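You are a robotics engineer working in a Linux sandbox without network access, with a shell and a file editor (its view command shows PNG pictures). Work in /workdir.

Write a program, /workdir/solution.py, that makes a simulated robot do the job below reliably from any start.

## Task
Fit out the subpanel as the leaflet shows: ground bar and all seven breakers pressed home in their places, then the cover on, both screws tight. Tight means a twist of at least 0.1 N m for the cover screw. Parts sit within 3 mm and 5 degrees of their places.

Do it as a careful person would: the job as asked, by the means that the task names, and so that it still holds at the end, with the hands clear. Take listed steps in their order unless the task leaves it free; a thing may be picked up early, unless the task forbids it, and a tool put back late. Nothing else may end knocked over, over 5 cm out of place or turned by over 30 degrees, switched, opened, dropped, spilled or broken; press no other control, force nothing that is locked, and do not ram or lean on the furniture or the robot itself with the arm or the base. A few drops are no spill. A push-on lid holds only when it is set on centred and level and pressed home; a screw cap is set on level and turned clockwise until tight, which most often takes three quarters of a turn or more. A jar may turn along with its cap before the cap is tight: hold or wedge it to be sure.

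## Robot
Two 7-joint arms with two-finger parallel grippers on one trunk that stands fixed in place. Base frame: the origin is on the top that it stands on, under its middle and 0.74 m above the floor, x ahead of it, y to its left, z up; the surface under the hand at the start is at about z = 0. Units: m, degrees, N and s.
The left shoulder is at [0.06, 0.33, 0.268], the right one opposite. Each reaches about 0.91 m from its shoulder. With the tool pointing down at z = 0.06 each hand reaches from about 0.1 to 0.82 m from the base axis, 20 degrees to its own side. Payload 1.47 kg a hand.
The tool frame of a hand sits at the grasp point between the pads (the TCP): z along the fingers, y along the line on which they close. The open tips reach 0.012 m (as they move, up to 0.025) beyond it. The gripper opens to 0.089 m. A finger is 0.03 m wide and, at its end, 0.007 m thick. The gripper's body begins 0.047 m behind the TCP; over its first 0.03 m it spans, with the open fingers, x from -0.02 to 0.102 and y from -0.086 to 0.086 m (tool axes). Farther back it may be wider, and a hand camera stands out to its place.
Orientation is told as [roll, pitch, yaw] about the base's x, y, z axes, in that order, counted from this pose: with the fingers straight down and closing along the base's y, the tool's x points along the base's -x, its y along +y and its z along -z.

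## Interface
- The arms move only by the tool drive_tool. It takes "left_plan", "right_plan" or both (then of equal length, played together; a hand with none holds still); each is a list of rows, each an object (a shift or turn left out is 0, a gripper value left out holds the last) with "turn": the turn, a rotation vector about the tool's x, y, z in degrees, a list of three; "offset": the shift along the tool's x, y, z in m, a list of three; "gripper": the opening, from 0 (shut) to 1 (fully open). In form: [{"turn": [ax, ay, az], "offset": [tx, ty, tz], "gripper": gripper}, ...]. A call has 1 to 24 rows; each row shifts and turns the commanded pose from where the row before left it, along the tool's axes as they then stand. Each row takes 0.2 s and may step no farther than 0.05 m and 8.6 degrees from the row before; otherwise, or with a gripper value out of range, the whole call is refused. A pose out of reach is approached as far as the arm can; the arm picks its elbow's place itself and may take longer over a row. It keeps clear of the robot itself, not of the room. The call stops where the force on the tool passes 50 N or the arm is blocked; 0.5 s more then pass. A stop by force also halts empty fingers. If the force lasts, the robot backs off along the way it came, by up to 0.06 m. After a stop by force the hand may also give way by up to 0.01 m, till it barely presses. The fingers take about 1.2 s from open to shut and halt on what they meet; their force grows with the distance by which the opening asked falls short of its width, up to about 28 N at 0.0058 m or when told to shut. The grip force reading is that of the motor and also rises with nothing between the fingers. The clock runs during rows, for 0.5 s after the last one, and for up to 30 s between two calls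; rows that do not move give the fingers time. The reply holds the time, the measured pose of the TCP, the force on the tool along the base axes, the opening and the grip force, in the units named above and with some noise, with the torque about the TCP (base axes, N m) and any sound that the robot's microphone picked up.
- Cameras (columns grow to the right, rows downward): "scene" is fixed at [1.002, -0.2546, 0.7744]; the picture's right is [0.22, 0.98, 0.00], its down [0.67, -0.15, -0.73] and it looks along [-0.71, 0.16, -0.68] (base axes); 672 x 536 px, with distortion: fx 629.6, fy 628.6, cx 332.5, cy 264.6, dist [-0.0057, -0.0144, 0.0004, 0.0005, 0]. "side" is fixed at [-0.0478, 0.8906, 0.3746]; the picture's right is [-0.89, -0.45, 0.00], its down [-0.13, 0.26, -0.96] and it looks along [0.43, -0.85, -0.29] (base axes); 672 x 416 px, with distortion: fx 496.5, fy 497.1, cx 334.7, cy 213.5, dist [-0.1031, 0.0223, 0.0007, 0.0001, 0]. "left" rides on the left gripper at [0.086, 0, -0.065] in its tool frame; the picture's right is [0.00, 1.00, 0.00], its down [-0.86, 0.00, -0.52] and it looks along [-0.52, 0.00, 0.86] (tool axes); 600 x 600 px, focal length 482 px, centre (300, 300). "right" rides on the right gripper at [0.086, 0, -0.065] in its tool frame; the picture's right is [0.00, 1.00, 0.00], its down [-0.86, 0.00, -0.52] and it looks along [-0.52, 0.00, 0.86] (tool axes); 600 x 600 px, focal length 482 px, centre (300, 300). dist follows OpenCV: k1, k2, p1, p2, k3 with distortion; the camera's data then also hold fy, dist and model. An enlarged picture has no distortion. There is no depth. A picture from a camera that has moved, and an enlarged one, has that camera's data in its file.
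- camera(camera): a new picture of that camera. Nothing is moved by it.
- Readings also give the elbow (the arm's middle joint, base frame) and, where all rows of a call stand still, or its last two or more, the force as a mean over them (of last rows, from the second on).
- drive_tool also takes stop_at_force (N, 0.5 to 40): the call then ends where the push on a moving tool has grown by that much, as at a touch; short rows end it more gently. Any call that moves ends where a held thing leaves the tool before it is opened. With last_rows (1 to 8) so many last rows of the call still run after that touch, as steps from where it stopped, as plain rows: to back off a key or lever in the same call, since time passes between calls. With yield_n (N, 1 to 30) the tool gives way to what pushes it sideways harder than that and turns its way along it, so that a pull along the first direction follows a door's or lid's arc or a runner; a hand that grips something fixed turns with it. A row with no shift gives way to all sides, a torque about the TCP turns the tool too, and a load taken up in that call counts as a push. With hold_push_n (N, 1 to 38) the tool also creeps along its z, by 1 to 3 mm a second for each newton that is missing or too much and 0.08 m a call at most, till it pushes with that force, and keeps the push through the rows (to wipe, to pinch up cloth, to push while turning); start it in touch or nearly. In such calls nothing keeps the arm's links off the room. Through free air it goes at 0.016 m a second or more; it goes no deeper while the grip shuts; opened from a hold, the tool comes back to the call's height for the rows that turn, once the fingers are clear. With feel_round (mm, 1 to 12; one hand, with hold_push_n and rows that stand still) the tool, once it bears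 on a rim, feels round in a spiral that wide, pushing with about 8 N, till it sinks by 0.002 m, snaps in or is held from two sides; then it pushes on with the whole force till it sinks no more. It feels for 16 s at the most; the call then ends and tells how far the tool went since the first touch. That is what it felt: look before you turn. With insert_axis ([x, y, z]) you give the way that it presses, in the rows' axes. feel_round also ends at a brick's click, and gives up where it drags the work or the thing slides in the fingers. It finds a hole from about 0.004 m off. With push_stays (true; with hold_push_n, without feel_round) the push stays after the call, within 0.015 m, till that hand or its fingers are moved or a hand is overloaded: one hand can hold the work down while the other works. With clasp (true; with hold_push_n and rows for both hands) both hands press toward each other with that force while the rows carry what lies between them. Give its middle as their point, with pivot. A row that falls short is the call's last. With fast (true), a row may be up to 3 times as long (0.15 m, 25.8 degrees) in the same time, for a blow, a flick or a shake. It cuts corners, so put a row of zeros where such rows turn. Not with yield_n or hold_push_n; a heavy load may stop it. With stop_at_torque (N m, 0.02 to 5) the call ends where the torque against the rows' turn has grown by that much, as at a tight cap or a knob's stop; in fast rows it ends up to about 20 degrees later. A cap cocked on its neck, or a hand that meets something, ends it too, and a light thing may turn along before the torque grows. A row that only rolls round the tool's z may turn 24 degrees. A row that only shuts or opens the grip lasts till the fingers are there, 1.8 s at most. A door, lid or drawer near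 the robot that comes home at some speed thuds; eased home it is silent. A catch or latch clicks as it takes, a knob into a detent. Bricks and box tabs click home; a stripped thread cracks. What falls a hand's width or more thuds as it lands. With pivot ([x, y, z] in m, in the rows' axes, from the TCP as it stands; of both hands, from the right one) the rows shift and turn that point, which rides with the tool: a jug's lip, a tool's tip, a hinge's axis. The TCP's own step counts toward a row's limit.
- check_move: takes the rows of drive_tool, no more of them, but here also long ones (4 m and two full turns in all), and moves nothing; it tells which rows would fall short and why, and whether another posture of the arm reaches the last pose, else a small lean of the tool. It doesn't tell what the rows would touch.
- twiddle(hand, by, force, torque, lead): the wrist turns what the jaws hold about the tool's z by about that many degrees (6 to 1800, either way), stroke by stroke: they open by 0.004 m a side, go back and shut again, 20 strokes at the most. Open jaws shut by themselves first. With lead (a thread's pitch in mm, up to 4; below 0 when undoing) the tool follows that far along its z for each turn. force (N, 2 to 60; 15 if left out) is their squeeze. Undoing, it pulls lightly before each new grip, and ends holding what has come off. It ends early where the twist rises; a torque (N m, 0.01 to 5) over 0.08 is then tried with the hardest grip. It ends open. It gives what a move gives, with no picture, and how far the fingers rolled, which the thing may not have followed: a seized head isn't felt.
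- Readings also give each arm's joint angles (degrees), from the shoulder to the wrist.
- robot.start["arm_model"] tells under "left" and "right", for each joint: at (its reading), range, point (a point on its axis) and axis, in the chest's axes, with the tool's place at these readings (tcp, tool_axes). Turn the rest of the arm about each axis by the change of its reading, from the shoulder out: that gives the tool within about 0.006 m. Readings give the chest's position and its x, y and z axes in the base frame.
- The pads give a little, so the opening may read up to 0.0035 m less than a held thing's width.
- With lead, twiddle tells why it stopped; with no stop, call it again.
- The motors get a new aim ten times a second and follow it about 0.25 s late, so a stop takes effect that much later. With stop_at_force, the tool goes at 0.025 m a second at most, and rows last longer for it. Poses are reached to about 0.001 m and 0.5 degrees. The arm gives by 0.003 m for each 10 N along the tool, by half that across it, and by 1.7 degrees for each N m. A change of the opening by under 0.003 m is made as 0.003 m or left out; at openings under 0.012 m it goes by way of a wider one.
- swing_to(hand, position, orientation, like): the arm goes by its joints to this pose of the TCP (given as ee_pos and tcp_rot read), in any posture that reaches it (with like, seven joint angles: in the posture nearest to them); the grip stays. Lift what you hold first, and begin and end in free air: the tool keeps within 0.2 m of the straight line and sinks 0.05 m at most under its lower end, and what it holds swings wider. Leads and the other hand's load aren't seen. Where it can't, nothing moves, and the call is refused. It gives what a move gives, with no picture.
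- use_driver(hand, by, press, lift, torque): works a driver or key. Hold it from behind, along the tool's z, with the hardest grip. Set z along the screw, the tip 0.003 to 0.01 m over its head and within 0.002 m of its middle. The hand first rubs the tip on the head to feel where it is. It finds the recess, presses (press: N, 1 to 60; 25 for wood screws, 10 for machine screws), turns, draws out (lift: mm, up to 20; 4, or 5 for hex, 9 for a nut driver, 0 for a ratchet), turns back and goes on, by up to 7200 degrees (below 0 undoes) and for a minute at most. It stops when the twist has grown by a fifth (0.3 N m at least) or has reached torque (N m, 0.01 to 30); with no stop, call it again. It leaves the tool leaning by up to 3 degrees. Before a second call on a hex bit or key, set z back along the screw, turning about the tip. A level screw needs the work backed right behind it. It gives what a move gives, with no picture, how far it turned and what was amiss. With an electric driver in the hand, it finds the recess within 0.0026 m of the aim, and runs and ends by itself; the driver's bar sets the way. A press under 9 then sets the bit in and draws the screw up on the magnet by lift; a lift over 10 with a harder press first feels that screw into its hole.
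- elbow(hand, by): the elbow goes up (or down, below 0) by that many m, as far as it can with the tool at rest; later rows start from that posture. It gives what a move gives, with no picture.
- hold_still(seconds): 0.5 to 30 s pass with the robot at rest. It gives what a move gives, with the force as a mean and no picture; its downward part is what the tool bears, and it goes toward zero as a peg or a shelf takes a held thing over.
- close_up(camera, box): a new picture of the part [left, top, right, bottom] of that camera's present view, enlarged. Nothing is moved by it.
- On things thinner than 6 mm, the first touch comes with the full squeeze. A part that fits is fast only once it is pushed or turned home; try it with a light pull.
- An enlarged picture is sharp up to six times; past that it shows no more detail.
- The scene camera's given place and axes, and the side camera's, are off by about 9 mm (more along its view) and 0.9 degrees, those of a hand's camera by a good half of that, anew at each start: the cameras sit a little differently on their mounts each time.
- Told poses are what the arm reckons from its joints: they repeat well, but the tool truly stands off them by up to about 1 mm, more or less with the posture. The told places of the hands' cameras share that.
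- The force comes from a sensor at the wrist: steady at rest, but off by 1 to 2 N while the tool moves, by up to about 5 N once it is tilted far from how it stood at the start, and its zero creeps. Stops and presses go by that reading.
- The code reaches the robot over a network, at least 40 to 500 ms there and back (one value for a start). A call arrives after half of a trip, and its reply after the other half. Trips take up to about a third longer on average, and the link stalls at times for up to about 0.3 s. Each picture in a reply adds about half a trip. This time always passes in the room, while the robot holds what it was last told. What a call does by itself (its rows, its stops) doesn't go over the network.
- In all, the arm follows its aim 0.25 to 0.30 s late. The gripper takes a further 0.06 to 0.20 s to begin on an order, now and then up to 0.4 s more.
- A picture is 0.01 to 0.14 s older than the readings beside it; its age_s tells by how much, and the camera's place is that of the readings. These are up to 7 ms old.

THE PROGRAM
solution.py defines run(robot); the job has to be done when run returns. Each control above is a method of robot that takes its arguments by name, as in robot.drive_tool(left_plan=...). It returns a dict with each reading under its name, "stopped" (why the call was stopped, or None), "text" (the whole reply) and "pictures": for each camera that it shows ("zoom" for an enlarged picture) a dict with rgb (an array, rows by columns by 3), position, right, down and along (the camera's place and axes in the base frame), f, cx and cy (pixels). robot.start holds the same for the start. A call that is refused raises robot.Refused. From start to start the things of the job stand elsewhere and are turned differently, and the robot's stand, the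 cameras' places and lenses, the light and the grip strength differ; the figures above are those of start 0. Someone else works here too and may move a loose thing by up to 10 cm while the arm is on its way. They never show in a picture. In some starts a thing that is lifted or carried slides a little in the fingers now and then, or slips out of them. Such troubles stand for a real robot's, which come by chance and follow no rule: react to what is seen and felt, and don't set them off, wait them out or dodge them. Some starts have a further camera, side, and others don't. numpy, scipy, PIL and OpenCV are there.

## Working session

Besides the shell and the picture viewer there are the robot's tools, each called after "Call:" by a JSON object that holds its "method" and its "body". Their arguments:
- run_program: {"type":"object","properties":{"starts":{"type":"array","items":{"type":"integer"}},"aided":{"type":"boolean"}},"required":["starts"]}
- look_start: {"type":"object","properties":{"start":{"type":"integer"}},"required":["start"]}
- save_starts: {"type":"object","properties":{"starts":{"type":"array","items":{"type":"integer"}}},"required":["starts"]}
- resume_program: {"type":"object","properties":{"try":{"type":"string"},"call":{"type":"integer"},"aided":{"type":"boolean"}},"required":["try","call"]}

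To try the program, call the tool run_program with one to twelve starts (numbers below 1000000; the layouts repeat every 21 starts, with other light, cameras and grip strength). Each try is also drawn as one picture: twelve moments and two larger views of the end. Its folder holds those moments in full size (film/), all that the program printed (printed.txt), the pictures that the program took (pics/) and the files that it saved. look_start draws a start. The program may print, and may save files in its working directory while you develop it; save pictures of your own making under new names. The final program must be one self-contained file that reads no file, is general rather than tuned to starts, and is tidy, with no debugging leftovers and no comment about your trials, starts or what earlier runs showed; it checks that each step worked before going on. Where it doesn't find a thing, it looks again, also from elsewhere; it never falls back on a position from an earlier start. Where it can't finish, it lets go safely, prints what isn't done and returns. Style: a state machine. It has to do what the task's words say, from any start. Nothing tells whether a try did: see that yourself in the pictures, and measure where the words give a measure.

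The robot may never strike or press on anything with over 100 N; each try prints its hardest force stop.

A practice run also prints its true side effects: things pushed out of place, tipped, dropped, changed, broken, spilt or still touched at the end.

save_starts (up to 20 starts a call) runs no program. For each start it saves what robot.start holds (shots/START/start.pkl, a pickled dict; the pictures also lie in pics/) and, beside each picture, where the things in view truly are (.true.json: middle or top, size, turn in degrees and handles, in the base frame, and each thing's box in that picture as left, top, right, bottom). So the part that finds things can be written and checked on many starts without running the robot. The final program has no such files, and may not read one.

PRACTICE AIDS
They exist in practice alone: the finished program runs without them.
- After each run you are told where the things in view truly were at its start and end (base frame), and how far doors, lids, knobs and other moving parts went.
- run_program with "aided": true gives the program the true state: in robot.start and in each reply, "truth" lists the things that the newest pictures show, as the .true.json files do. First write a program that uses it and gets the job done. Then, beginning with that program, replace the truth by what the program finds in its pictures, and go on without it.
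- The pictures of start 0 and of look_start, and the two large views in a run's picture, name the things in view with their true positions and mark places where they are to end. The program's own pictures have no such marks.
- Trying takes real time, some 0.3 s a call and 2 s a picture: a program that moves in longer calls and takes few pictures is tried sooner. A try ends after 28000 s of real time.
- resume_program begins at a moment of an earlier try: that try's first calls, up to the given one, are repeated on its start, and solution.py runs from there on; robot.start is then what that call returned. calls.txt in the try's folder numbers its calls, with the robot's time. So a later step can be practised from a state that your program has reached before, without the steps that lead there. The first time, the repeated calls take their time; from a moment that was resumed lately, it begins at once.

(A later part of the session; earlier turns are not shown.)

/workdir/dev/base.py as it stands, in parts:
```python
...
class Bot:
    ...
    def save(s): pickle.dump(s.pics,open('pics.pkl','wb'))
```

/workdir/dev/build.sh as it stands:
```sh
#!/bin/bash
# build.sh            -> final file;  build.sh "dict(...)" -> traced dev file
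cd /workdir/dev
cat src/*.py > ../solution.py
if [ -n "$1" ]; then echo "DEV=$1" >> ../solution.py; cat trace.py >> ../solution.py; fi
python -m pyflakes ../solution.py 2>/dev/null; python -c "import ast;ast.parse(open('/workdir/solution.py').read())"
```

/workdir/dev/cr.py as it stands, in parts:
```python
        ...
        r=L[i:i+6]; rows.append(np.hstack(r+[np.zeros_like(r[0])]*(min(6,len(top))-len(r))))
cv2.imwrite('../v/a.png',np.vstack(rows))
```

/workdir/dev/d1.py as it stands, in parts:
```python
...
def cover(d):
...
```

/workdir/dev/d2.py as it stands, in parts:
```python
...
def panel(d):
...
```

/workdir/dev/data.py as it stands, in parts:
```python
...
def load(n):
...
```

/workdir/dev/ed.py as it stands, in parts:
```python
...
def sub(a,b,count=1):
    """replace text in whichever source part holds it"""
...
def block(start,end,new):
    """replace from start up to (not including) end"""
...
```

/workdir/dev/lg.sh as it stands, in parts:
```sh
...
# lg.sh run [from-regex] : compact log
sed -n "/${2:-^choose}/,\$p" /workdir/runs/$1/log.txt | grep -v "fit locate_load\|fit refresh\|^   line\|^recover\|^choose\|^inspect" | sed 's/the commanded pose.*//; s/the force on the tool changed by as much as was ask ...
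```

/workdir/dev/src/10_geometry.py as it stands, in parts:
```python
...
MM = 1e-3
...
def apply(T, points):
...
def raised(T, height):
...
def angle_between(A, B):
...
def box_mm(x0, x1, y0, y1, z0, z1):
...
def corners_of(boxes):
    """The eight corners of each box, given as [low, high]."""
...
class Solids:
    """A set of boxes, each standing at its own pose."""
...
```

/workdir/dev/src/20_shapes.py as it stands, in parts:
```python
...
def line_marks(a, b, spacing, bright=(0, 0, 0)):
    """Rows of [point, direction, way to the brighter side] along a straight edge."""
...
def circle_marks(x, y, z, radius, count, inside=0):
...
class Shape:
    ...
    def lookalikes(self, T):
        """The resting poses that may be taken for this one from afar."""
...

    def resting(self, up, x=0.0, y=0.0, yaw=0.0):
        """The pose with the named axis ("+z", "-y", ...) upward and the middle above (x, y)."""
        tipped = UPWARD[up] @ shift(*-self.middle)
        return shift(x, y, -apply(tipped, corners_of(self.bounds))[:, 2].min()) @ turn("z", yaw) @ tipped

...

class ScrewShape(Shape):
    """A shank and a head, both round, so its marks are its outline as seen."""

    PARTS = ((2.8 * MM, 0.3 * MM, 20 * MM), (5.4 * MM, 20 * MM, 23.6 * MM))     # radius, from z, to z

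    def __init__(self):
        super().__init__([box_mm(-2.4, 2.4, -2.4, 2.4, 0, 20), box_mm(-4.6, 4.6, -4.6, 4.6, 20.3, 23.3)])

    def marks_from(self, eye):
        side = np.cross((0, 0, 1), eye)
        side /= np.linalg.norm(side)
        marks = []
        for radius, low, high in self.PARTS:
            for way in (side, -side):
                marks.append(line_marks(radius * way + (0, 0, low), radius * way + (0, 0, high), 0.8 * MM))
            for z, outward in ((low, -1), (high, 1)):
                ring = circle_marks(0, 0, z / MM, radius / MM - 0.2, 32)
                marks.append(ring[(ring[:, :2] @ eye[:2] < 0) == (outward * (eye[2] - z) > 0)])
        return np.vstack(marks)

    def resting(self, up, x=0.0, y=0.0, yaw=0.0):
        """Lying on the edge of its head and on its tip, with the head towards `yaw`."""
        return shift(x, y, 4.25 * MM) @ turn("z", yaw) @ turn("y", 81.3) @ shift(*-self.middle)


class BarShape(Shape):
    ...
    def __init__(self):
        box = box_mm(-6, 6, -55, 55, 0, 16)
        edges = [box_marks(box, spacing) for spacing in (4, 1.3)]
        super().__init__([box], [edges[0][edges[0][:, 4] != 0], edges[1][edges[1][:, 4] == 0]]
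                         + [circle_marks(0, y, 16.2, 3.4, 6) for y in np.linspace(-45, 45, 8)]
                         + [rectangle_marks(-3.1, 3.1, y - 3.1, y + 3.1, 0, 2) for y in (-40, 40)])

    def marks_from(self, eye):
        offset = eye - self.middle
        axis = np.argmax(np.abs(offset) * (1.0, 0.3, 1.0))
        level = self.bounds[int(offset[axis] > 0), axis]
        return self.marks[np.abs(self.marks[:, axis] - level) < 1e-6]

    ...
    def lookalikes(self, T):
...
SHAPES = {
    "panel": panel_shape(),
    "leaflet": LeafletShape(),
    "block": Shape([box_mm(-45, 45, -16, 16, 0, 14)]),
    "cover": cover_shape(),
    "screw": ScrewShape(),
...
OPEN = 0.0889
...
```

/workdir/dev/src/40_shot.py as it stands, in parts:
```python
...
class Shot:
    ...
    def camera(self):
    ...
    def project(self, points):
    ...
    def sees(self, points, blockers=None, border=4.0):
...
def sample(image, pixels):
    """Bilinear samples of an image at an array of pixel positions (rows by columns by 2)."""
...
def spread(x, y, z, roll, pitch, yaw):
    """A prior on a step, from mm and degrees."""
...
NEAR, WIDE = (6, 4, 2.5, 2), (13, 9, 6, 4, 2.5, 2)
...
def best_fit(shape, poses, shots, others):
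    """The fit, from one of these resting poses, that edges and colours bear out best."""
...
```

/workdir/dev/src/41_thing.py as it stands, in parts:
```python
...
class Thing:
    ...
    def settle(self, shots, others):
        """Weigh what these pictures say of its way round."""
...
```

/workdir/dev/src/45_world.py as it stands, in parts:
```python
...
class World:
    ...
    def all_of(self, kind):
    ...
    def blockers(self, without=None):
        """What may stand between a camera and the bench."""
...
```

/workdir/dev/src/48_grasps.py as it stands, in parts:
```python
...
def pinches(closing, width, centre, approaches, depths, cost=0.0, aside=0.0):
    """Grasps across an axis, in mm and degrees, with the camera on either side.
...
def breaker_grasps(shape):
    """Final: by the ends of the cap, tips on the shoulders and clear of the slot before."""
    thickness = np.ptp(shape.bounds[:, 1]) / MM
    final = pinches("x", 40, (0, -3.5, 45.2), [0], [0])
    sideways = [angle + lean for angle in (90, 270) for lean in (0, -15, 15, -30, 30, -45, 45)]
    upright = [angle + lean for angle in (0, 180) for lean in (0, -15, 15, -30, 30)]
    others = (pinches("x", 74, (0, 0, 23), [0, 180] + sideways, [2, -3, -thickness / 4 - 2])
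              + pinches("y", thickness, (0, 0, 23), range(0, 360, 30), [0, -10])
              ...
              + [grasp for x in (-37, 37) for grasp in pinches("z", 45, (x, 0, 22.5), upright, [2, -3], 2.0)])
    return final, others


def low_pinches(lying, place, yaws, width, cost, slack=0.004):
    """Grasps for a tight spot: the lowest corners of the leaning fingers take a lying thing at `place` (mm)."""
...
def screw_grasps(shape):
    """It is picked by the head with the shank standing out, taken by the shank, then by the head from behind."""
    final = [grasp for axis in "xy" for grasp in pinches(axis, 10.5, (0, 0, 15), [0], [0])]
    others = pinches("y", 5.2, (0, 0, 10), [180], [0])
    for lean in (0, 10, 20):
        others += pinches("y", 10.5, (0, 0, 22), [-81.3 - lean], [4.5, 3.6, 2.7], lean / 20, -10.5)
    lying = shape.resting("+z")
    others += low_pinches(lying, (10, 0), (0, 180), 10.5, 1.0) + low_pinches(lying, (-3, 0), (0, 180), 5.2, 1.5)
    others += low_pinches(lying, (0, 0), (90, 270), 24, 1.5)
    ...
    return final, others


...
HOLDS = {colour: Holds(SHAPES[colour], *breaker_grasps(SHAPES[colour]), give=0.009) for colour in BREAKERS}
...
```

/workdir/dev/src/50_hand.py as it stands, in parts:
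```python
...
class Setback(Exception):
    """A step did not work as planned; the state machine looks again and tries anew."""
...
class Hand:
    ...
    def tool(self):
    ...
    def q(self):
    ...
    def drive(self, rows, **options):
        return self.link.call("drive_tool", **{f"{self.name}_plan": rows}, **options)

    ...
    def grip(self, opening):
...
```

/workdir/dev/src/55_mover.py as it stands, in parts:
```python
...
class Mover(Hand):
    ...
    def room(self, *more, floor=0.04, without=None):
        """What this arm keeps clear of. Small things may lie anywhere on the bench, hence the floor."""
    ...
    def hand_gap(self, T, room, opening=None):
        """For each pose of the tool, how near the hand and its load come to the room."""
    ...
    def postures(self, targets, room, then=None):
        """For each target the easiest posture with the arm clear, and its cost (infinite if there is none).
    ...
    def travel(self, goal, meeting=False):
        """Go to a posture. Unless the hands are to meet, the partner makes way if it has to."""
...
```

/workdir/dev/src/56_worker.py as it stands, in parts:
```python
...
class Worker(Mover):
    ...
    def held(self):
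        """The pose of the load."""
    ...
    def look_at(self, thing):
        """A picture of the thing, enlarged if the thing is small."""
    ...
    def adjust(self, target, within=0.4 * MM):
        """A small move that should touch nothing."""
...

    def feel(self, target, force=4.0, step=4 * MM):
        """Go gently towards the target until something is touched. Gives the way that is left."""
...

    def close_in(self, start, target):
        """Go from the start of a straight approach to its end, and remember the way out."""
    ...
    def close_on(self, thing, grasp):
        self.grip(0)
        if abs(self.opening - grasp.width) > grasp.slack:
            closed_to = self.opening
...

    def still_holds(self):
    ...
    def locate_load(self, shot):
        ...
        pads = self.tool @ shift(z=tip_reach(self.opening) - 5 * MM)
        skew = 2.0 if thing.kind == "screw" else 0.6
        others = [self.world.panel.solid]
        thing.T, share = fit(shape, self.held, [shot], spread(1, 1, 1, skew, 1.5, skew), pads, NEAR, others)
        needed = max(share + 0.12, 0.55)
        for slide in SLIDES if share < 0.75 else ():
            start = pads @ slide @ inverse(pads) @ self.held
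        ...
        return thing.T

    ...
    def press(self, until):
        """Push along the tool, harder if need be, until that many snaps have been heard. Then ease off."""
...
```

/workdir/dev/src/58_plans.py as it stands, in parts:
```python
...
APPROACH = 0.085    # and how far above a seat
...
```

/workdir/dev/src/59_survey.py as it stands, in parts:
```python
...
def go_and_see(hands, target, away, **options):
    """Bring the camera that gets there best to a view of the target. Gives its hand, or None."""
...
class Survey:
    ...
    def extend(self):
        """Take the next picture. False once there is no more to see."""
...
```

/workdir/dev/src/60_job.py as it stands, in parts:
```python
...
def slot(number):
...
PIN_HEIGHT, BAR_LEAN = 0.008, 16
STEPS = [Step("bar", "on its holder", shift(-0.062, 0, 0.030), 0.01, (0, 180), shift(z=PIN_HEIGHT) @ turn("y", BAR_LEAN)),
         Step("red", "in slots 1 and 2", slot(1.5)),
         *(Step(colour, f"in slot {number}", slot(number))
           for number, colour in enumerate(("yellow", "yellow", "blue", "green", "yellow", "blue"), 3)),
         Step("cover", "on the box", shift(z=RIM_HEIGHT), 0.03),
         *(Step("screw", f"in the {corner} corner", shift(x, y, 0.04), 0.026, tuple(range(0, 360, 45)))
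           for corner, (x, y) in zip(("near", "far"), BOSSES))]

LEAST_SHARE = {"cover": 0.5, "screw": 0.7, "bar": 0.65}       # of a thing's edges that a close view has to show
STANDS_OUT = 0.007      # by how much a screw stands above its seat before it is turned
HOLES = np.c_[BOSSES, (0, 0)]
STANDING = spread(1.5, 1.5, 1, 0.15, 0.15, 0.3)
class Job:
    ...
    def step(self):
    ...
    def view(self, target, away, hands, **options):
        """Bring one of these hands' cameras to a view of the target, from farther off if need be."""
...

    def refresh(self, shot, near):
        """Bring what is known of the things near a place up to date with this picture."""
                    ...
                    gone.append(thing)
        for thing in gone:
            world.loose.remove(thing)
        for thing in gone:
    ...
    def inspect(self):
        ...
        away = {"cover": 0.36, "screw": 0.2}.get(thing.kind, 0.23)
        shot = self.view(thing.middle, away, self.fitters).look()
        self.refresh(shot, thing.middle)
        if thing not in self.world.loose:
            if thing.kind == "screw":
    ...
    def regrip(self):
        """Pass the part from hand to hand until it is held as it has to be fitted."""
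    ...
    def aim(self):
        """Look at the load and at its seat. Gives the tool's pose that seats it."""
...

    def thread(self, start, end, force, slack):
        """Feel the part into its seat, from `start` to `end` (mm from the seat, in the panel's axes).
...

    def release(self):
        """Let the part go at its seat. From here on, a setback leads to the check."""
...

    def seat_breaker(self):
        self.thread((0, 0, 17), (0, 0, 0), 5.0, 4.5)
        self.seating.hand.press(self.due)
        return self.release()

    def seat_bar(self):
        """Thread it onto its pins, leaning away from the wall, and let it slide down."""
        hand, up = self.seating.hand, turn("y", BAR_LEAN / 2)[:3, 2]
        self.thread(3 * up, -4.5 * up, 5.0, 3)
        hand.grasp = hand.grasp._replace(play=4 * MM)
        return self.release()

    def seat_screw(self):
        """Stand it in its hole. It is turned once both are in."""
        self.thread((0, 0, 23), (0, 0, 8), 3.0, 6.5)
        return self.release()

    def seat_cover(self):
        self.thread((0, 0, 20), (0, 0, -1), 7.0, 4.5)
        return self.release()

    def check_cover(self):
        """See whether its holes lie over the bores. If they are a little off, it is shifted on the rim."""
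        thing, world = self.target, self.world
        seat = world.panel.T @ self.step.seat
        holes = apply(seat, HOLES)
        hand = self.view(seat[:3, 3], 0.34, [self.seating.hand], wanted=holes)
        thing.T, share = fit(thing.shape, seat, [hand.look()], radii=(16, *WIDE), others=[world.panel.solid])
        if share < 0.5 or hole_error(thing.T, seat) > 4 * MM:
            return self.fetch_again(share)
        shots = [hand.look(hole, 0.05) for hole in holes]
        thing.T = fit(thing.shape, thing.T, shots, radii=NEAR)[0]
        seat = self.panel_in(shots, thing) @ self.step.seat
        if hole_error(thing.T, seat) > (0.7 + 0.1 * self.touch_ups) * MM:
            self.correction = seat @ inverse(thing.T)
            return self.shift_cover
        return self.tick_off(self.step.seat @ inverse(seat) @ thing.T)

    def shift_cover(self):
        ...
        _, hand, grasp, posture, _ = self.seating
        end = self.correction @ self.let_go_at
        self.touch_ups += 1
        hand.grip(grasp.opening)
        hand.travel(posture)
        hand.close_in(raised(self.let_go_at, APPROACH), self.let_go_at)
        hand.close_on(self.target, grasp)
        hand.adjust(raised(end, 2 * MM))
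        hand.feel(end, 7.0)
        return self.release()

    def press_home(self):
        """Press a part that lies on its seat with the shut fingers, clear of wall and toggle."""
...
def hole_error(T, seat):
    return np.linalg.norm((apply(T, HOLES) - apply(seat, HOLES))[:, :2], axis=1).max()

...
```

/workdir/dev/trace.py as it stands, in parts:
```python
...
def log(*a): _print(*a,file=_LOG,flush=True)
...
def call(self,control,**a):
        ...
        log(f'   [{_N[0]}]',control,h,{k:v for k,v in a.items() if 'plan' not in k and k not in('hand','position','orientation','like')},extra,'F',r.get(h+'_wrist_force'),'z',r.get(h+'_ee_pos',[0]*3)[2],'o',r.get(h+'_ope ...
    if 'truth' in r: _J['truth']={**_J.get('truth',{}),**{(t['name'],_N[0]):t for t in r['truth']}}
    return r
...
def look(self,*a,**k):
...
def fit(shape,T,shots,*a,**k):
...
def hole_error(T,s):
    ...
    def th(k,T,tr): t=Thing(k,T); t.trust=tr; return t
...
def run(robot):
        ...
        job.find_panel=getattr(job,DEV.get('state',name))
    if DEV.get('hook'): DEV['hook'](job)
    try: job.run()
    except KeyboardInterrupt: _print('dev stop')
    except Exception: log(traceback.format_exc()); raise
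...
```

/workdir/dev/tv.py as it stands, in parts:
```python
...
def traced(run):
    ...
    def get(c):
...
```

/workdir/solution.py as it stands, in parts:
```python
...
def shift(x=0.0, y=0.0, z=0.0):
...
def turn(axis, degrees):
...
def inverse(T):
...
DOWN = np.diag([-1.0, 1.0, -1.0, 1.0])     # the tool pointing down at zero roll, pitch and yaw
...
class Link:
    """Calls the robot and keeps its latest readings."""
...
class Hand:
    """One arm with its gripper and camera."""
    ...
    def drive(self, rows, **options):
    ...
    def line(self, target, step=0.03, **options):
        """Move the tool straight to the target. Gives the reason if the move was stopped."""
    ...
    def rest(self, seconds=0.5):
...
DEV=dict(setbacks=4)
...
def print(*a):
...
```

```bash
cd /workdir/dev; sed -n '/^seat_cover/,/cover is on/p' ../runs/024_start20/log.txt | grep -v "^   fit" | sed 's/the commanded pose.*//; s/the force on the tool changed by as much as was asked/force/; s/drive_tool//; s/ cpu .*//' | cut -c1-150 | head -52; grep -n "relative\|commanded" ../runs/024_start20/calls.txt | head -3; sed -n '490,500p' ../runs/024_start20/calls.txt | cut -c1-250
```

```text
seat_cover call 484 t 881
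   locate_load right by right d[-0.3 -0.3  0.9] a1.0 trust 0.0
   line right left [ 0.4 -0.3 -0.6] a0.4
   line right left [ 0.2 -0.1 -0.3] a0.3
   line right left [-0.6 -0.7 -0.5] a0.4
   line right left [ 0.9  0.3 -0. ] a0.4
   feel right left [ 0.9  0.3 -0. ] a0.4 F[-0.5 -1.3 -0.2]
   line right left [0.1 0.4 1.3] a0.2
check_cover call 491 t 892
   hole_error [-1.   0.8 -0.9  0.8]
   hole_error [-1.1  1.  -1.4  0.8]
shift_cover call 495 t 894
   line right left [ 0.2  0.  -0.4] a0.1
   line right left [-0.2 -0.1  0.4] a0.1
   feel right left [-0.2 -0.1  0.4] a0.1 F[-0.3 -0.1  0.5]
   close_on right cover 13.9/13.5 at [390.2 241.7  90.4] lean 1 G [44.8  0.8 32.8] r[180.    0.1  90.1] F[-1.1 -0.3  0.3]
   line right left [-0.3  0.3  2.1] a0.1
   line right left [-0.3 -0.2 -1. ] a0.2
   line right left [ 0.5 -0.3  0.3] a0.1
   line right left [-0.6 -0.5  0.3] a0.1
   feel right left [-0.6 -0.5  0.3] a0.1 F[-0.6 -0.1 -2.8]
   line right left [0.8 0.9 0.9] a0.3
check_cover call 506 t 914
   hole_error [ 0.5 -0.6  1.7  0.1]
   hole_error [ 0.3 -0.3  1.5  0.4]
shift_cover call 510 t 917
   line right left [ 0.4 -0.5 -0.1] a0.2
   line right left [-0.7 -0.9  0.7] a0.4
   line right left [0.2 0.4 0.1] a0.1
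   feel right left [0.2 0.4 0.1] a0.1 F[-0.1 -0.4 -0.1]
   close_on right cover 13.9/13.5 at [391.8 240.7  90. ] lean 1 G [44.8  0.8 32.8] r[180.    0.1  90.1] F[-0.2 -0.3 -0.1]
   line right left [-0.3 -0.   1.3] a0.4
   line right left [-0.3 -0.1 -0.7] a0.5
   line right left [ 0.1 -0.6  0.4] a0.3
   line right left [ 0.4  0.9 -0.5] a0.3
   feel right left [ 0.4  0.9 -0.5] a0.3 F[-0.1 -0.6 -3.8]
   line right left [0.8 1.5 1.8] a0.2
check_cover call 522 t 937
   hole_error [-0.5 -0.2 -1.3 -0.6]
   hole_error [-1.1 -0.3 -1.1 -0.2]
shift_cover call 526 t 939
   line right left [ 0.9 -0.3 -0.3] a0.2
   line right left [-0.2 -0.7  0.4] a0.3
   line right left [-0.4 -0.9 -0.1] a0.3
   feel right left [-0.4 -0.9 -0.1] a0.3 F[ 0.  -0.2  0. ]
   close_on right cover 13.9/13.5 at [391.  240.7  91.2] lean 1 G [44.8  0.8 32.8] r[180.    0.1  90.1] F[-1.2  0.   0. ]
   line right left [-0.7  0.9  2.3] a0.3
   line right left [ 0.7 -0.6 -1. ] a0.1
   line right left [-0.1  0.3  0.4] a0.2
   feel right left [-0.1  0.3  0.4] a0.2 F[-0.3 -0.5 -3.9]
   line right left [ 0.1  0.1 -0.4] a0.3
check_cover call 537 t 958
490 890.2 s drive_tool
491 892.5 s drive_tool
492 894.5 s swing_to
493 894.8 s camera
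494 895.2 s close_up
495 895.5 s close_up
496 896.8 s drive_tool
497 899.5 s swing_to
498 900.7 s drive_tool
499 905.8 s drive_tool
500 907.4 s drive_tool
```

```bash
cd /workdir/dev; cat > t_track.py <<'EOF'
import sys; sys.path.insert(0,'/workdir/dev')
from lib import *
def run(robot):
    out=open('log.txt','w')
    def P(*a): print(*a,file=out,flush=True)
    link=Link(robot); h=Hand(link,'right'); rng=np.random.default_rng(0)
    def err(T): 
        A=h.tool; return np.r_[(A[:3,3]-T[:3,3])*1000,Rotation.from_matrix(A[:3,:3]@T[:3,:3].T).as_rotvec(degrees=True)]
    base=shift(0.39,-0.1,0.25)@DOWN
    h.line(base)
    for k in range(5):
        T=shift(*rng.normal(0,.012,3))@base@turn('z',rng.normal(0,4))
        h.line(T,step=0.004 if k%2 else 0.03,**({'stop_at_force':7.0} if k%2 else {})); P('move',err(T))
        for s in (0.5,1,2): h.rest(s); P('  rest',s,err(T))
        h.drive([{}]); P('  zero row',err(T))
        h.drive([{}]*5); P('  5 zero rows',err(T))
        for j in range(4): h.line(T); P('  again',err(T))
        h.rest(1); P('  rest',err(T))
    for k in range(3):
        T=shift(*rng.normal(0,.012,3))@base@turn('z',rng.normal(0,4))
        h.line(T); P('move',err(T))
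        for j in range(6):
            m=inverse(h.tool)@T; h.drive([{'offset':m[:3,3].tolist(),'turn':Rotation.from_matrix(m[:3,:3]).as_rotvec(degrees=True).tolist()},{},{},{},{}]); P('  again+4 still',err(T))
EOF
cp t_track.py ../solution.py
```

```text
(no output)
```

Call:
{"method": "run_program", "body": {"starts": [0]}}

```text
start 0: the program ran to its end; ended at 105 s after 77 calls; force stops 0; side effects: none; picture: runs/025_start0/film.png
truly, at the start (base frame, m): steel cover middle [0.38, -0.362, 0.011], turned -92.0 degrees; red double breaker middle [0.446, 0.112, 0.027], turned -174.0 degrees; yellow breaker middle [0.346, 0.17, 0.013], turned -94.0 degrees; yellow breaker middle [0.121, 0.165, 0.013], turned 101.0 degrees; blue breaker middle [0.097, -0.103, 0.013], turned 48.0 degrees; green breaker middle [0.222, 0.183, 0.013], turned -159.0 degrees; yellow breaker middle [0.221, 0.288, 0.035], turned -74.0 degrees; blue breaker middle [0.213, 0.381, 0.013], turned -139.0 degrees; ground bar middle [0.342, 0.304, 0.006], turned 69.0 degrees; cover screw middle [0.475, 0.036, 0.004], turned -5.0 degrees; cover screw middle [0.261, 0.107, 0.004], turned 39.0 degrees; subpanel leaflet middle [0.6, -0.035, 0.133], turned -91.0 degrees; subpanel screwdriver middle [0.215, -0.126, 0.015], turned -76.0 degrees; screw block middle [0.208, 0.068, 0.007], turned -90.0 degrees
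truly, at the end (base frame, m): steel cover middle [0.38, -0.362, 0.011], turned -92.0 degrees; red double breaker middle [0.446, 0.112, 0.027], turned -174.0 degrees; yellow breaker middle [0.346, 0.17, 0.013], turned -94.0 degrees; yellow breaker middle [0.121, 0.165, 0.013], turned 101.0 degrees; blue breaker middle [0.097, -0.103, 0.013], turned 48.0 degrees; green breaker middle [0.222, 0.183, 0.013], turned -159.0 degrees; yellow breaker middle [0.221, 0.288, 0.035], turned -74.0 degrees; blue breaker middle [0.213, 0.381, 0.013], turned -139.0 degrees; ground bar middle [0.342, 0.304, 0.006], turned 69.0 degrees; cover screw middle [0.475, 0.036, 0.004], turned -5.0 degrees; cover screw middle [0.261, 0.107, 0.004], turned 39.0 degrees; subpanel leaflet middle [0.6, -0.035, 0.133], turned -91.0 degrees; subpanel screwdriver middle [0.215, -0.126, 0.015], turned -76.0 degrees; screw block middle [0.208, 0.068, 0.007], turned -90.0 degrees
```

```bash
cd /workdir; cat runs/025_start0/log.txt
```

```text
move [-0.11 -0.31  0.71  0.    0.   -0.08]
  rest 0.5 [-0.21 -0.21  0.51  0.    0.1   0.02]
  rest 1 [-0.21 -0.21  0.51  0.    0.1   0.02]
  rest 2 [-0.21 -0.21  0.51  0.    0.1   0.02]
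  zero row [-0.21 -0.21  0.51  0.    0.1   0.02]
  5 zero rows [-0.21 -0.21  0.51  0.    0.1   0.02]
  again [-0.41 -0.21 -0.69  0.    0.1   0.02]
  again [0.99 0.69 0.51 0.   0.   0.02]
  again [-0.81 -0.31  0.21  0.    0.1   0.02]
  again [ 0.29 -0.41  0.01 -0.1  -0.4  -0.08]
  rest [ 0.19 -0.01 -0.09 -0.1  -0.4   0.02]
move [-0.27 -0.14 -0.25 -0.01 -0.1   0.09]
  rest 0.5 [-0.17 -0.34 -0.55 -0.01 -0.1   0.09]
  rest 1 [-0.17 -0.34 -0.55 -0.01 -0.1   0.09]
  rest 2 [-0.17 -0.34 -0.55 -0.01 -0.1   0.09]
  zero row [-0.17 -0.34 -0.55 -0.01 -0.1   0.09]
  5 zero rows [-0.17 -0.34 -0.45 -0.01 -0.1   0.09]
  again [-0.07  0.86  0.55 -0.01 -0.1  -0.21]
  again [ 0.63 -0.64 -0.95  0.13  0.39  0.09]
  again [-0.67  0.06  0.45 -0.01 -0.1   0.09]
  again [ 0.43 -0.44  0.05 -0.01 -0.1  -0.41]
  rest [ 0.13 -0.34  0.05 -0.01 -0.1  -0.41]
move [ 0.24  0.09  0.18 -0.   -0.1   0.27]
  rest 0.5 [ 0.04  0.29 -0.02 -0.1   0.    0.17]
  rest 1 [ 0.04  0.29 -0.02 -0.1   0.    0.17]
  rest 2 [ 0.04  0.29 -0.02 -0.1   0.    0.17]
  zero row [ 0.04  0.29 -0.02 -0.1   0.    0.17]
  5 zero rows [ 0.04  0.29 -0.02 -0.1   0.    0.17]
  again [ 0.04  0.29 -0.02 -0.1   0.    0.17]
  again [ 0.04  0.29 -0.02 -0.1   0.    0.17]
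  again [ 0.04 -0.91  0.08  0.5  -0.2  -0.33]
  again [ 0.14  0.19 -0.42 -0.3   0.    0.17]
  rest [ 0.34  0.29 -0.22 -0.2   0.    0.17]
move [-0.4   0.53  0.45 -0.12  0.29 -0.03]
  rest 0.5 [-0.1   0.23  0.65 -0.11  0.29 -0.13]
  rest 1 [-0.2   0.23  0.65 -0.11  0.29 -0.13]
  rest 2 [-0.2   0.23  0.65 -0.11  0.29 -0.13]
  zero row [-0.2   0.23  0.65 -0.11  0.29 -0.13]
  5 zero rows [-0.2   0.23  0.65 -0.11  0.29 -0.13]
  again [-0.4  -0.27 -0.35  0.21 -0.19 -0.03]
  again [ 0.5   0.63 -0.35  0.2  -0.09 -0.03]
  again [ 0.4  -0.17 -0.05 -0.3  -0.02 -0.03]
  again [-0.3  -0.17  0.85  0.28  0.41 -0.13]
  rest [-0.2  -0.17  0.85  0.28  0.41 -0.13]
move [ 0.03 -0.   -0.54 -0.11 -0.19  0.27]
  rest 0.5 [-0.17  0.1  -0.74 -0.12 -0.29  0.37]
  rest 1 [-0.17  0.1  -0.74 -0.12 -0.29  0.37]
  rest 2 [-0.17  0.1  -0.74 -0.12 -0.29  0.37]
  zero row [-0.17  0.1  -0.74 -0.12 -0.29  0.37]
  5 zero rows [-0.17  0.1  -0.74 -0.12 -0.29  0.37]
  again [-0.07 -0.1   0.36  0.01  0.2  -0.13]
  again [-0.17 -0.    0.06 -0.12 -0.29 -0.13]
  again [-0.17 -0.1   0.26  0.01  0.2  -0.13]
  again [-0.37 -0.2  -0.84  0.01  0.2   0.37]
  rest [-0.27 -0.2  -0.74  0.01  0.2   0.37]
move [ 0.54  0.7   0.68 -0.11 -0.3  -0.39]
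  again+4 still [-0.06 -0.7  -1.02  0.    0.2   0.11]
  again+4 still [ 0.34  0.4  -0.02  0.    0.2   0.11]
  again+4 still [ 0.24  0.5  -0.02 -0.11 -0.3   0.11]
  again+4 still [-0.16 -0.5   0.28  0.    0.2   0.01]
  again+4 still [-0.36  0.7   0.08 -0.11 -0.3   0.11]
  again+4 still [ 0.44 -0.8   0.08  0.01  0.2  -0.39]
move [-0.44 -0.13 -0.18  0.49  0.13  0.11]
  again+4 still [-0.34  0.07  0.02 -0.08 -0.31  0.01]
  again+4 still [ 0.56 -0.23 -0.08 -0.01  0.2   0.01]
  again+4 still [-0.14  0.97 -0.08 -0.08 -0.31  0.01]
  again+4 still [-0.24 -0.13  0.02 -0.01  0.2   0.01]
  again+4 still [ 0.96 -0.03 -0.08 -0.01  0.2   0.01]
  again+4 still [-0.34 -0.03  0.82 -0.08 -0.31  0.01]
move [-0.31 -0.44 -0.68 -0.    0.2  -0.14]
  again+4 still [-0.21 -0.24  0.32 -0.    0.2  -0.04]
  again+4 still [-0.11  0.76  0.52 -0.1  -0.3  -0.04]
  again+4 still [ 0.59 -0.54 -0.58 -0.    0.2   0.46]
  again+4 still [-0.41 -0.14  0.52 -0.1  -0.3  -0.04]
  again+4 still [-0.31  0.56 -0.68 -0.    0.2  -0.04]
  again+4 still [ 0.79 -0.64  0.22 -0.    0.2  -0.04]
```

```bash
cd /workdir/dev; cat > sd.py <<'EOF'
"""screw pictures resampled into the screw's own plane, 20 px per mm"""
from tv import *
ims=[]
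for a in sys.argv[1:]:
    run,c=a.split(':'); get,S,F=traced(run); s,fs=get(int(c)); f=max([f for f in fs if f[1]=='screw'][:1],key=lambda f:1); T=f[3]
    eye=apply(inverse(T),s.camera[:3,3]); side=np.cross((0,0,1),eye); side/=np.linalg.norm(side)
    v,u=np.mgrid[-4:28:.04,-7:7:.04]; P=apply(T,(u[...,None]*side+v[...,None]*(0,0,1))*MM)
    im=sample((255*(s.rgb[:,:,::-1]/255.)**.7).astype(np.uint8),s.project(P))
    for x in (-5,-2.5,2.5,5): im[::8,int((x+7)*25)]=(0,0,255)
    for z in (0,20,24): im[int((z+4)*25),::8]=(0,0,255)
    cv2.putText(im,f"{a.split('start')[-1]} {np.degrees(np.arccos((eye[2]-.012)/np.linalg.norm(eye-(0,0,.012)))):.0f}deg {np.linalg.norm(eye)*1000:.0f}",(3,14),0,.5,(0,0,0),1); ims.append(im)
cv2.imwrite('../v/a.png',np.hstack(ims))
EOF
python sd.py 024_start1:478 024_start0:560 024_start0:580 024_start20:597 024_start0:585
```

```text
(no output)
```

View /workdir/v/a.png

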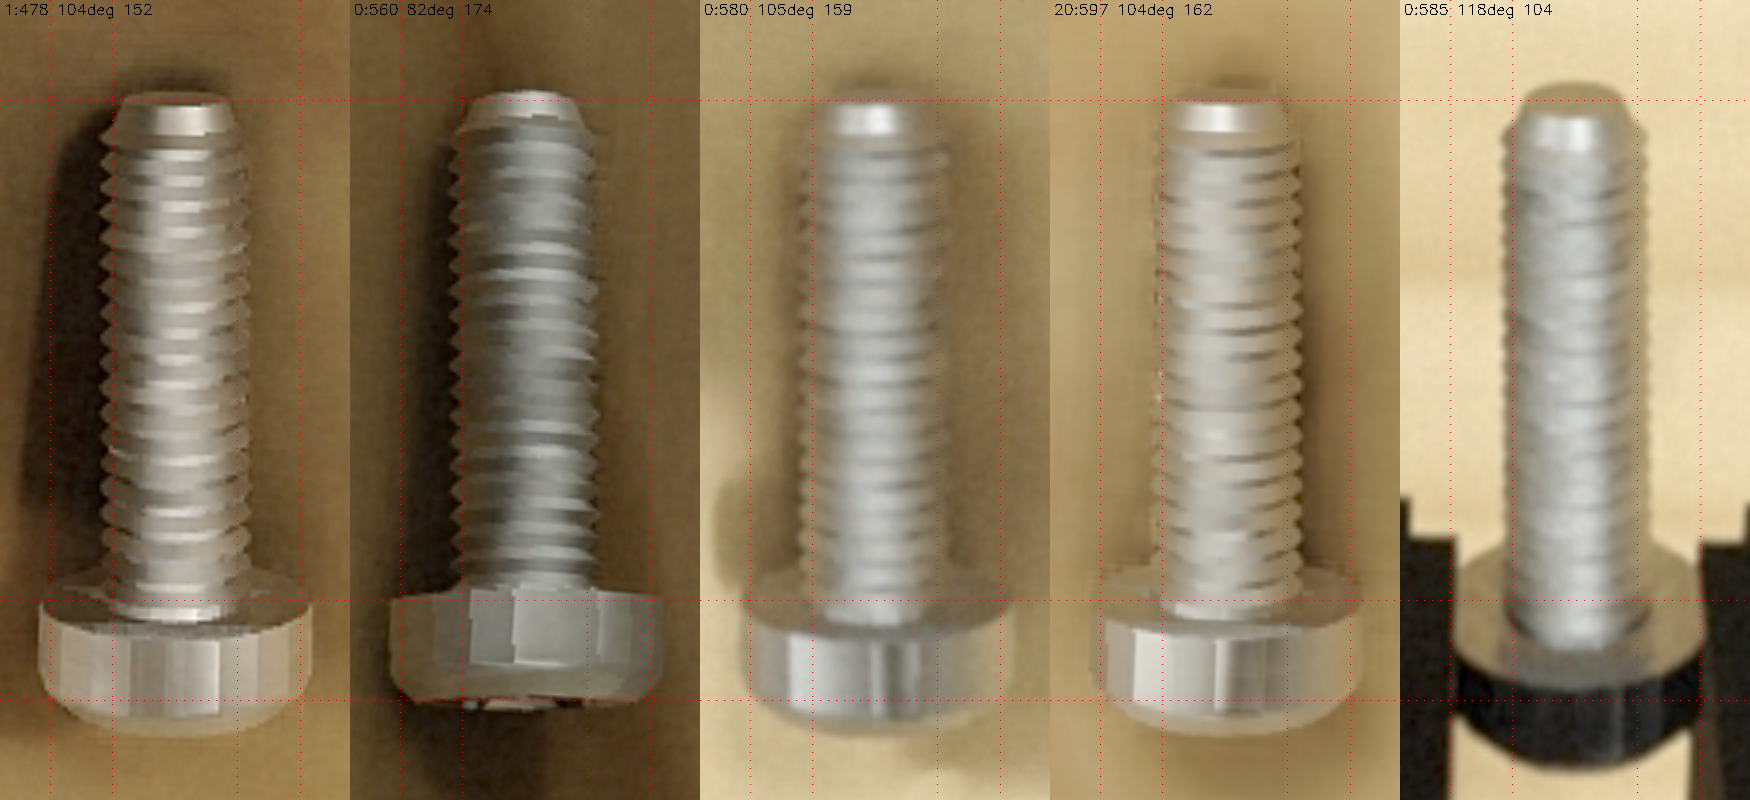

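```bash
cd /workdir/dev; cat ed.py
cat > e1.py <<'EOF'
from ed import *
block("class ScrewShape(Shape):","    def resting(self, up, x=0.0, y=0.0, yaw=0.0):\n        \"\"\"Lying on the edge",'''class ScrewShape(Shape):
    """A shank and a head, both round, so its marks are its outline as seen."""

    SIDES = ((2.75, 1.2, 20), (5.5, 20, 23))                        # radius, from z, to z (mm)
    RIMS = ((2.0, 0, -1), (2.7, 20, 1), (5.5, 20, -1), (5.5, 23, 1))    # radius, z, the way that it faces

    def __init__(self):
        super().__init__([box_mm(-2.0, 2.0, -2.0, 2.0, 0.5, 20), box_mm(-4.2, 4.2, -4.2, 4.2, 20.3, 23.3)])

    def marks_from(self, eye):
        side = np.cross((0, 0, 1), eye)
        side /= np.linalg.norm(side)
        marks = [line_marks((radius * way + (0, 0, low)) * MM, (radius * way + (0, 0, high)) * MM, 0.8 * MM)
                 for radius, low, high in self.SIDES for way in (side, -side)]
        for radius, z, facing in self.RIMS:
            ring = circle_marks(0, 0, z, radius, 32)
            marks.append(ring[(ring[:, :2] @ eye[:2] < 0) == (facing * (eye[2] - z * MM) > 0)])
        if eye[2] > np.linalg.norm(eye[:2]) / 2:
            marks.append(circle_marks(0, 0, 24, 4.7, 32))
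        return np.vstack(marks)

''')
sub("[circle_marks(0, y, 16.2, 3.4, 6) for y in np.linspace(-45, 45, 8)]","[circle_marks(0, y, 16.2, 3.3, 8) for y in np.linspace(-45, 45, 8)]")
sub("        return self.marks[np.abs(self.marks[:, axis] - level) < 1e-6]","        heads = 0.5 * MM if np.linalg.norm(offset) < 0.15 else 0.01 * MM      # they only show well from near by\n        return self.marks[np.abs(self.marks[:, axis] - level) < heads]")
sub('''    final = [grasp for axis in "xy" for grasp in pinches(axis, 10.5, (0, 0, 15), [0], [0])]
''','''    final = pinches("y", 10.5, (0, 0, 15), [0], [0])
''')
sub('''    """It is picked by the head with the shank standing out, taken by the shank, then by the head from behind."""''',
'''    """It is picked by the head with the shank standing out, taken by the shank, then by the head from behind.

    All three close the same way, since a head that is taken askew stays askew.
    """''')
block("    others += low_pinches(lying, (10, 0)","    return final, others\n\n\nDRAWN_BACK",'''    for place, yaws, width, cost in (((10, 0), (0, 180), 10.5, 1.0), ((-3, 0), (0, 180), 5.2, 1.5),
                                     ((0, 0), (90, 270), 24, 1.5), ((4, 0), (-25, 25, 155, 205), 18, 3.0)):
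        others += low_pinches(lying, place, yaws, width, cost, max(width - 3, 3) * MM)
''')
sub('''        self.grip(0)
        if abs(self.opening - grasp.width) > grasp.slack:''','''        """Close with full force, but no farther: if the thing slips, the fingers should not catch it by a corner."""
        self.grip(grasp.width - grasp.slack - 3.5 * MM)
        if abs(self.opening - grasp.width) > grasp.slack:''')
sub('''    def feel(self, target, force=4.0, step=4 * MM):''','''    def steady(self, target, points, within):
        """The joints come to rest a little off. Move again until these points of the load are over their places."""
        points = apply(inverse(self.grasp.G), points)
        for _ in range(20):
            if np.abs(apply(self.tool, points) - apply(target, points))[:, :2].max() < within:
                break
            self.line(shift(*self.dice.normal(0, 0.2 * MM, 3)) @ target, stop_at_force=12.0)

    def feel(self, target, force=4.0, step=4 * MM):''')
sub('''        skew = 2.0 if thing.kind == "screw" else 0.6
''','''        skew = 3.0 if thing.kind == "screw" else 0.6
''')
sub('''        others = [self.world.panel.solid]
        thing.T, share = fit(shape, self.held, [shot], spread(1, 1, 1, skew, 1.5, skew), pads, NEAR, others)''','''        others = [self.world.panel.solid]
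        if thing.kind == "screw" and (shot.hand is not self or self.opening < 8 * MM):
            return self.held        # too little of it shows
        thing.T, share = fit(shape, self.held, [shot], spread(1, 1, 1, skew, 1.5, skew), pads, NEAR, others)''')
# inspect: zoom for screws
sub('''        shot = self.view(thing.middle, away, self.fitters).look()
        self.refresh(shot, thing.middle)
''','''        hand = self.view(thing.middle, away, self.fitters)
        shot = hand.look()
        self.refresh(shot, hand.look_at(thing) if thing.kind == "screw" else shot)
''')
block("    def refresh(self, shot, near):","        for thing in gone:\n            world.loose.remove(thing)",'''    def refresh(self, shot, close_up):
        """Bring what is known of the target and of its neighbours up to date."""
        world, gone, near = self.world, [], self.target.middle
        for thing in [thing for thing in world.loose if thing.kind in HOLDS]:
            others, seen = world.blockers(without=thing), close_up if thing is self.target else shot
            corners = apply(thing.T, corners_of(thing.shape.bounds))
            in_view = shot.sees(corners, Solids(others)).mean() > 0.7
            if thing is self.target or (in_view and np.linalg.norm(thing.middle - near) < 0.14):
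                T, share = best_fit(thing.shape, thing.shape.lookalikes(thing.T), [seen], others)
                if share > LEAST_SHARE.get(thing.kind, 0.6):
                    thing.T = T
                    thing.settle([seen], others)
                elif thing is self.target or thing.kind != "screw":
                    gone.append(thing)
''')
block("    def thread(self, start, end, force, slack):","    def release(self):",'''    def thread(self, target, start, end, force, slack):
        """Feel the part into its seat, from `start` to `end` (mm from the seat, in the panel's axes).

        After a touch it is offered a little aside, most of all along the camera's view, where its place is least sure.
        """
        hand = self.seating.hand
        for aside in ASIDE:
            over, down = (shift(*(self.world.panel.T[:3, :3] @ way + target[:3, :2] @ aside * (1, 1, 0)) * MM) @ target
                          for way in (start, end))
            hand.adjust(over)
            if hand.feel(down, force, 1.5 * MM) < slack * MM:
                return
            if not hand.still_holds():
                break
        raise Setback(f"the {hand.load.name} does not go in")

''')
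block("    def seat_breaker(self):","    def check_cover(self):",'''    def seat_breaker(self):
        self.thread(self.aim(), (0, 0, 17), (0, 0, 0), 5.0, 4.5)
        self.seating.hand.press(self.due)
        return self.release()

    def seat_bar(self):
        """Thread it onto its pins, leaning away from the wall, and let it slide down."""
        hand, up = self.seating.hand, turn("y", BAR_LEAN / 2)[:3, 2]
        target = self.aim()
        self.thread(target, 3 * up, -4.5 * up, 5.0, 3)
        if angle_between(self.aim(), target) > 2:
            raise Setback("the ground bar has caught on a pin")
        hand.grasp = hand.grasp._replace(play=4 * MM)
        return self.release()

    def seat_screw(self):
        """Stand it in its hole. How far it is from the camera is first felt on the cover beside the hole."""
        hand, target = self.seating.hand, self.aim()
        inward = self.world.panel.T[:3, 0] * -np.sign(self.step.seat[0, 3])
        touching = shift(*0.01 * inward) @ raised(target, SCREW_LENGTH)
        hand.adjust(raised(touching, 6 * MM), 1 * MM)
        hand.feel(raised(touching, -7 * MM), 3.0, 1 * MM)
        early = hand.tool[2, 3] - touching[2, 3]
        ray = hand.held[:3, 3] - (hand.tool @ hand.mount)[:3, 3]
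        hand.adjust(raised(hand.tool, 2 * MM), 2 * MM)
        if abs(early) > 5.5 * MM:
            raise Setback("the screw is not held as it seems")
        self.thread(shift(*ray * early / ray[2]) @ target, (0, 0, 22), (0, 0, 9), 3.0, 5)
        return self.release()

    def seat_cover(self):
        target = self.aim()
        self.thread(target, (0, 0, 20), (0, 0, -1), 7.0, 4.5)
        self.seating.hand.steady(shift(z=self.seating.hand.tool[2, 3] - target[2, 3]) @ target, HOLES, 0.5 * MM)
        return self.release()

''')
sub("hole_error(thing.T, seat) > (0.7 + 0.1 * self.touch_ups) * MM","hole_error(thing.T, seat) > (0.8 + 0.1 * self.touch_ups) * MM")
sub("    return np.linalg.norm((apply(T, HOLES) - apply(seat, HOLES))[:, :2], axis=1).max()","    return np.abs(apply(inverse(seat) @ T, HOLES) - HOLES)[:, :2].max()")
block("        end = self.correction @ self.let_go_at\n","        return self.release()\n\n    def press_home",'''        self.touch_ups += 1
        hand.grip(grasp.opening)
        hand.travel(posture)
        hand.close_in(raised(self.let_go_at, APPROACH), self.let_go_at)
        off = (inverse(self.let_go_at) @ hand.tool)[:3, 3] * (1, 0, 1)      # across the knob, the fingers centre it
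        end = self.correction @ self.let_go_at @ shift(*off)
        hand.close_on(self.target, grasp)
        hand.adjust(end, 2 * MM)
        hand.steady(end, HOLES, 0.45 * MM)
''')
sub('''STANDS_OUT = 0.007      # by how much a screw stands above its seat before it is turned
''','''STANDS_OUT = 0.006      # by how much a screw stands above its seat before it is turned
SCREW_LENGTH = 0.02
ASIDE = [(0, 0), (0, 0), (0.8, 0), (-0.8, 0), (0, 0.8), (0, -0.8), (1.6, 0), (-1.6, 0),
         (1, 1), (-1, -1), (1, -1), (-1, 1), (2.4, 0), (-2.4, 0)]      # mm along the tool's x and y
''')
sub("0.026, tuple(range(0, 360, 45)))","0.028, tuple(range(0, 360, 45)))")
sub('LEAST_SHARE = {"cover": 0.5, "screw": 0.7, "bar": 0.65}','LEAST_SHARE = {"cover": 0.5, "screw": 0.62, "bar": 0.65}')
save()
EOF
python e1.py; ./build.sh "dict(setbacks=4)"
```

```text
import glob
def sub(a,b,count=1):
    """replace text in whichever source part holds it"""
    hits=[f for f in sorted(glob.glob('/workdir/dev/src/*.py'))+['/workdir/dev/trace.py'] if a in open(f).read()]
    assert hits,('not found',a[:70])
    n=sum(open(f).read().count(a) for f in hits); assert count is None or n==count,(n,a[:70])
    for f in hits: s=open(f).read(); open(f,'w').write(s.replace(a,b))
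def block(start,end,new):
    """replace from start up to (not including) end"""
    hits=[f for f in sorted(glob.glob('/workdir/dev/src/*.py')) if start in open(f).read()]; assert len(hits)==1,(hits,start)
    s=open(hits[0]).read(); assert s.count(start)==1,start; i=s.index(start); j=s.index(end,i+len(start)) if end else len(s); open(hits[0],'w').write(s[:i]+new+s[j:])Traceback (most recent call last):
  File "/workdir/dev/e1.py", line 155, in <module>
    save()
    ^^^^
NameError: name 'save' is not defined
```

```bash
cd /workdir/dev; python - <<'EOF'
s=open('trace.py').read()
s=s.replace("def run(robot):\n    if DEV.get('resume'):",'''def dropper(job,k,count=4):
    rng=np.random.default_rng(k+int(os.getcwd().split('start')[-1])); regrip=job.regrip; drops=[]
    def state():
        if len(STEPS)-len(job.steps)<k: return regrip()
        h=job.holder; th=h.load; W=job.world; cov=W.all_of('cover'); oncover=bool(cov) and len(drops)%3==2
        base=cov[0].T if oncover else W.panel.T
        for _ in range(200):
            place=apply(base,(rng.uniform(-.06,.06),rng.uniform(-.11,.11),0))*(1,1,0)+(0,0,rng.uniform(.15,.26))
            T=turn('z',rng.uniform(0,360))@turn('y',rng.uniform(0,30 if th.kind=='cover' else 80))@turn('z',rng.uniform(0,360))@DOWN
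            T=shift(*place-apply(T@inverse(h.grasp.G),th.shape.middle))@T; room=h.room(); q,c=h.postures([T],room)
            if c[0]<3 and h.hand_gap(T[None],room)[0]>.025: break
        else: raise KeyboardInterrupt
        h.travel(q[0]); h.load=h.grasp=None; h.grip(OPEN); h.rest(1.5); first=_N[0]; centre=base[:3,3]*(1,1,0)+(0,0,.02); calls=[]; seen={}
        def see(target,away,**o):
            v=go_and_see(job.fitters,target,away,**o)
            if v: calls.append(v.look().call)
        see(centre,.4)
        for y in (0,90,180,270): see(centre,.33,slants=(28,20,36),yaws=(y,y+25,y-25))
        name={'red':'red double breaker','cover':'steel cover','screw':'cover screw'}.get(th.kind,th.name)
        far=list(calls); known=[t.middle for t in W.loose]+[d['truth'] for d in drops if d['truth'] is not None]+[apply(W.panel.T@s.seat,SHAPES[s.kind].middle) for s in STEPS[:k]]
        return_truth=[np.array(t['centre']) for t in _J.get('all',[]) if t['name']==name and t['call']>first and min([np.linalg.norm(np.array(t['centre'])-m) for m in known]+[1])>.008]
        truth=min(return_truth,key=lambda p:np.linalg.norm(p-place),default=None)
        if truth is not None:
            for y in (0,120,240): see(truth,.36 if th.kind=='cover' else .22,slants=(22,10,31,0),yaws=(y,y+30,y-30))
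        drops.append(dict(kind=th.kind,place=place,truth=truth,far=far,near=calls[len(far):],oncover=oncover,snap=max(_SNAP))); log('>> drop',drops[-1]); pickle.dump(drops,open('drops.pkl','wb'))
        job.steps.pop(0); job.missed=[]; job.setbacks=0
        if len(drops)>=count or not job.steps or th.kind=='cover': raise KeyboardInterrupt
        return job.choose
    job.regrip=state
def run(robot):
    if DEV.get('resume'):''')
s=s.replace("    if DEV.get('hook'): DEV['hook'](job)","    if DEV.get('hook'): DEV['hook'](job)\n    n=int(os.getcwd().split('start')[-1].split('_')[0])\n    if n in DEV.get('drop',{}): dropper(job,DEV['drop'][n])")
s=s.replace("    if 'truth' in r: _J['truth']={**_J.get('truth',{}),**{(t['name'],_N[0]):t for t in r['truth']}}","    if 'truth' in r and control=='camera': _J.setdefault('all',[]).extend(dict(t,call=_N[0]) for t in r['truth'])")
open('trace.py','w').write(s)
EOF
python - <<'EOF'
import pickle
X=pickle.load(open('/workdir/runs/015_start1/extra.pkl','rb')); print(list(X['truth'].values())[0])
EOF
./build.sh "dict(setbacks=4,drop={24:0,25:0,31:3,35:5,40:8,27:9})"
```

```text
{'name': 'steel cover', 'centre': [0.327, -0.083, 0.011], 'size': [0.278, 0.172, 0.022], 'yaw': -168.0, 'tilt': 0, 'foot_top_z': [0.0, 0.022]}
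```

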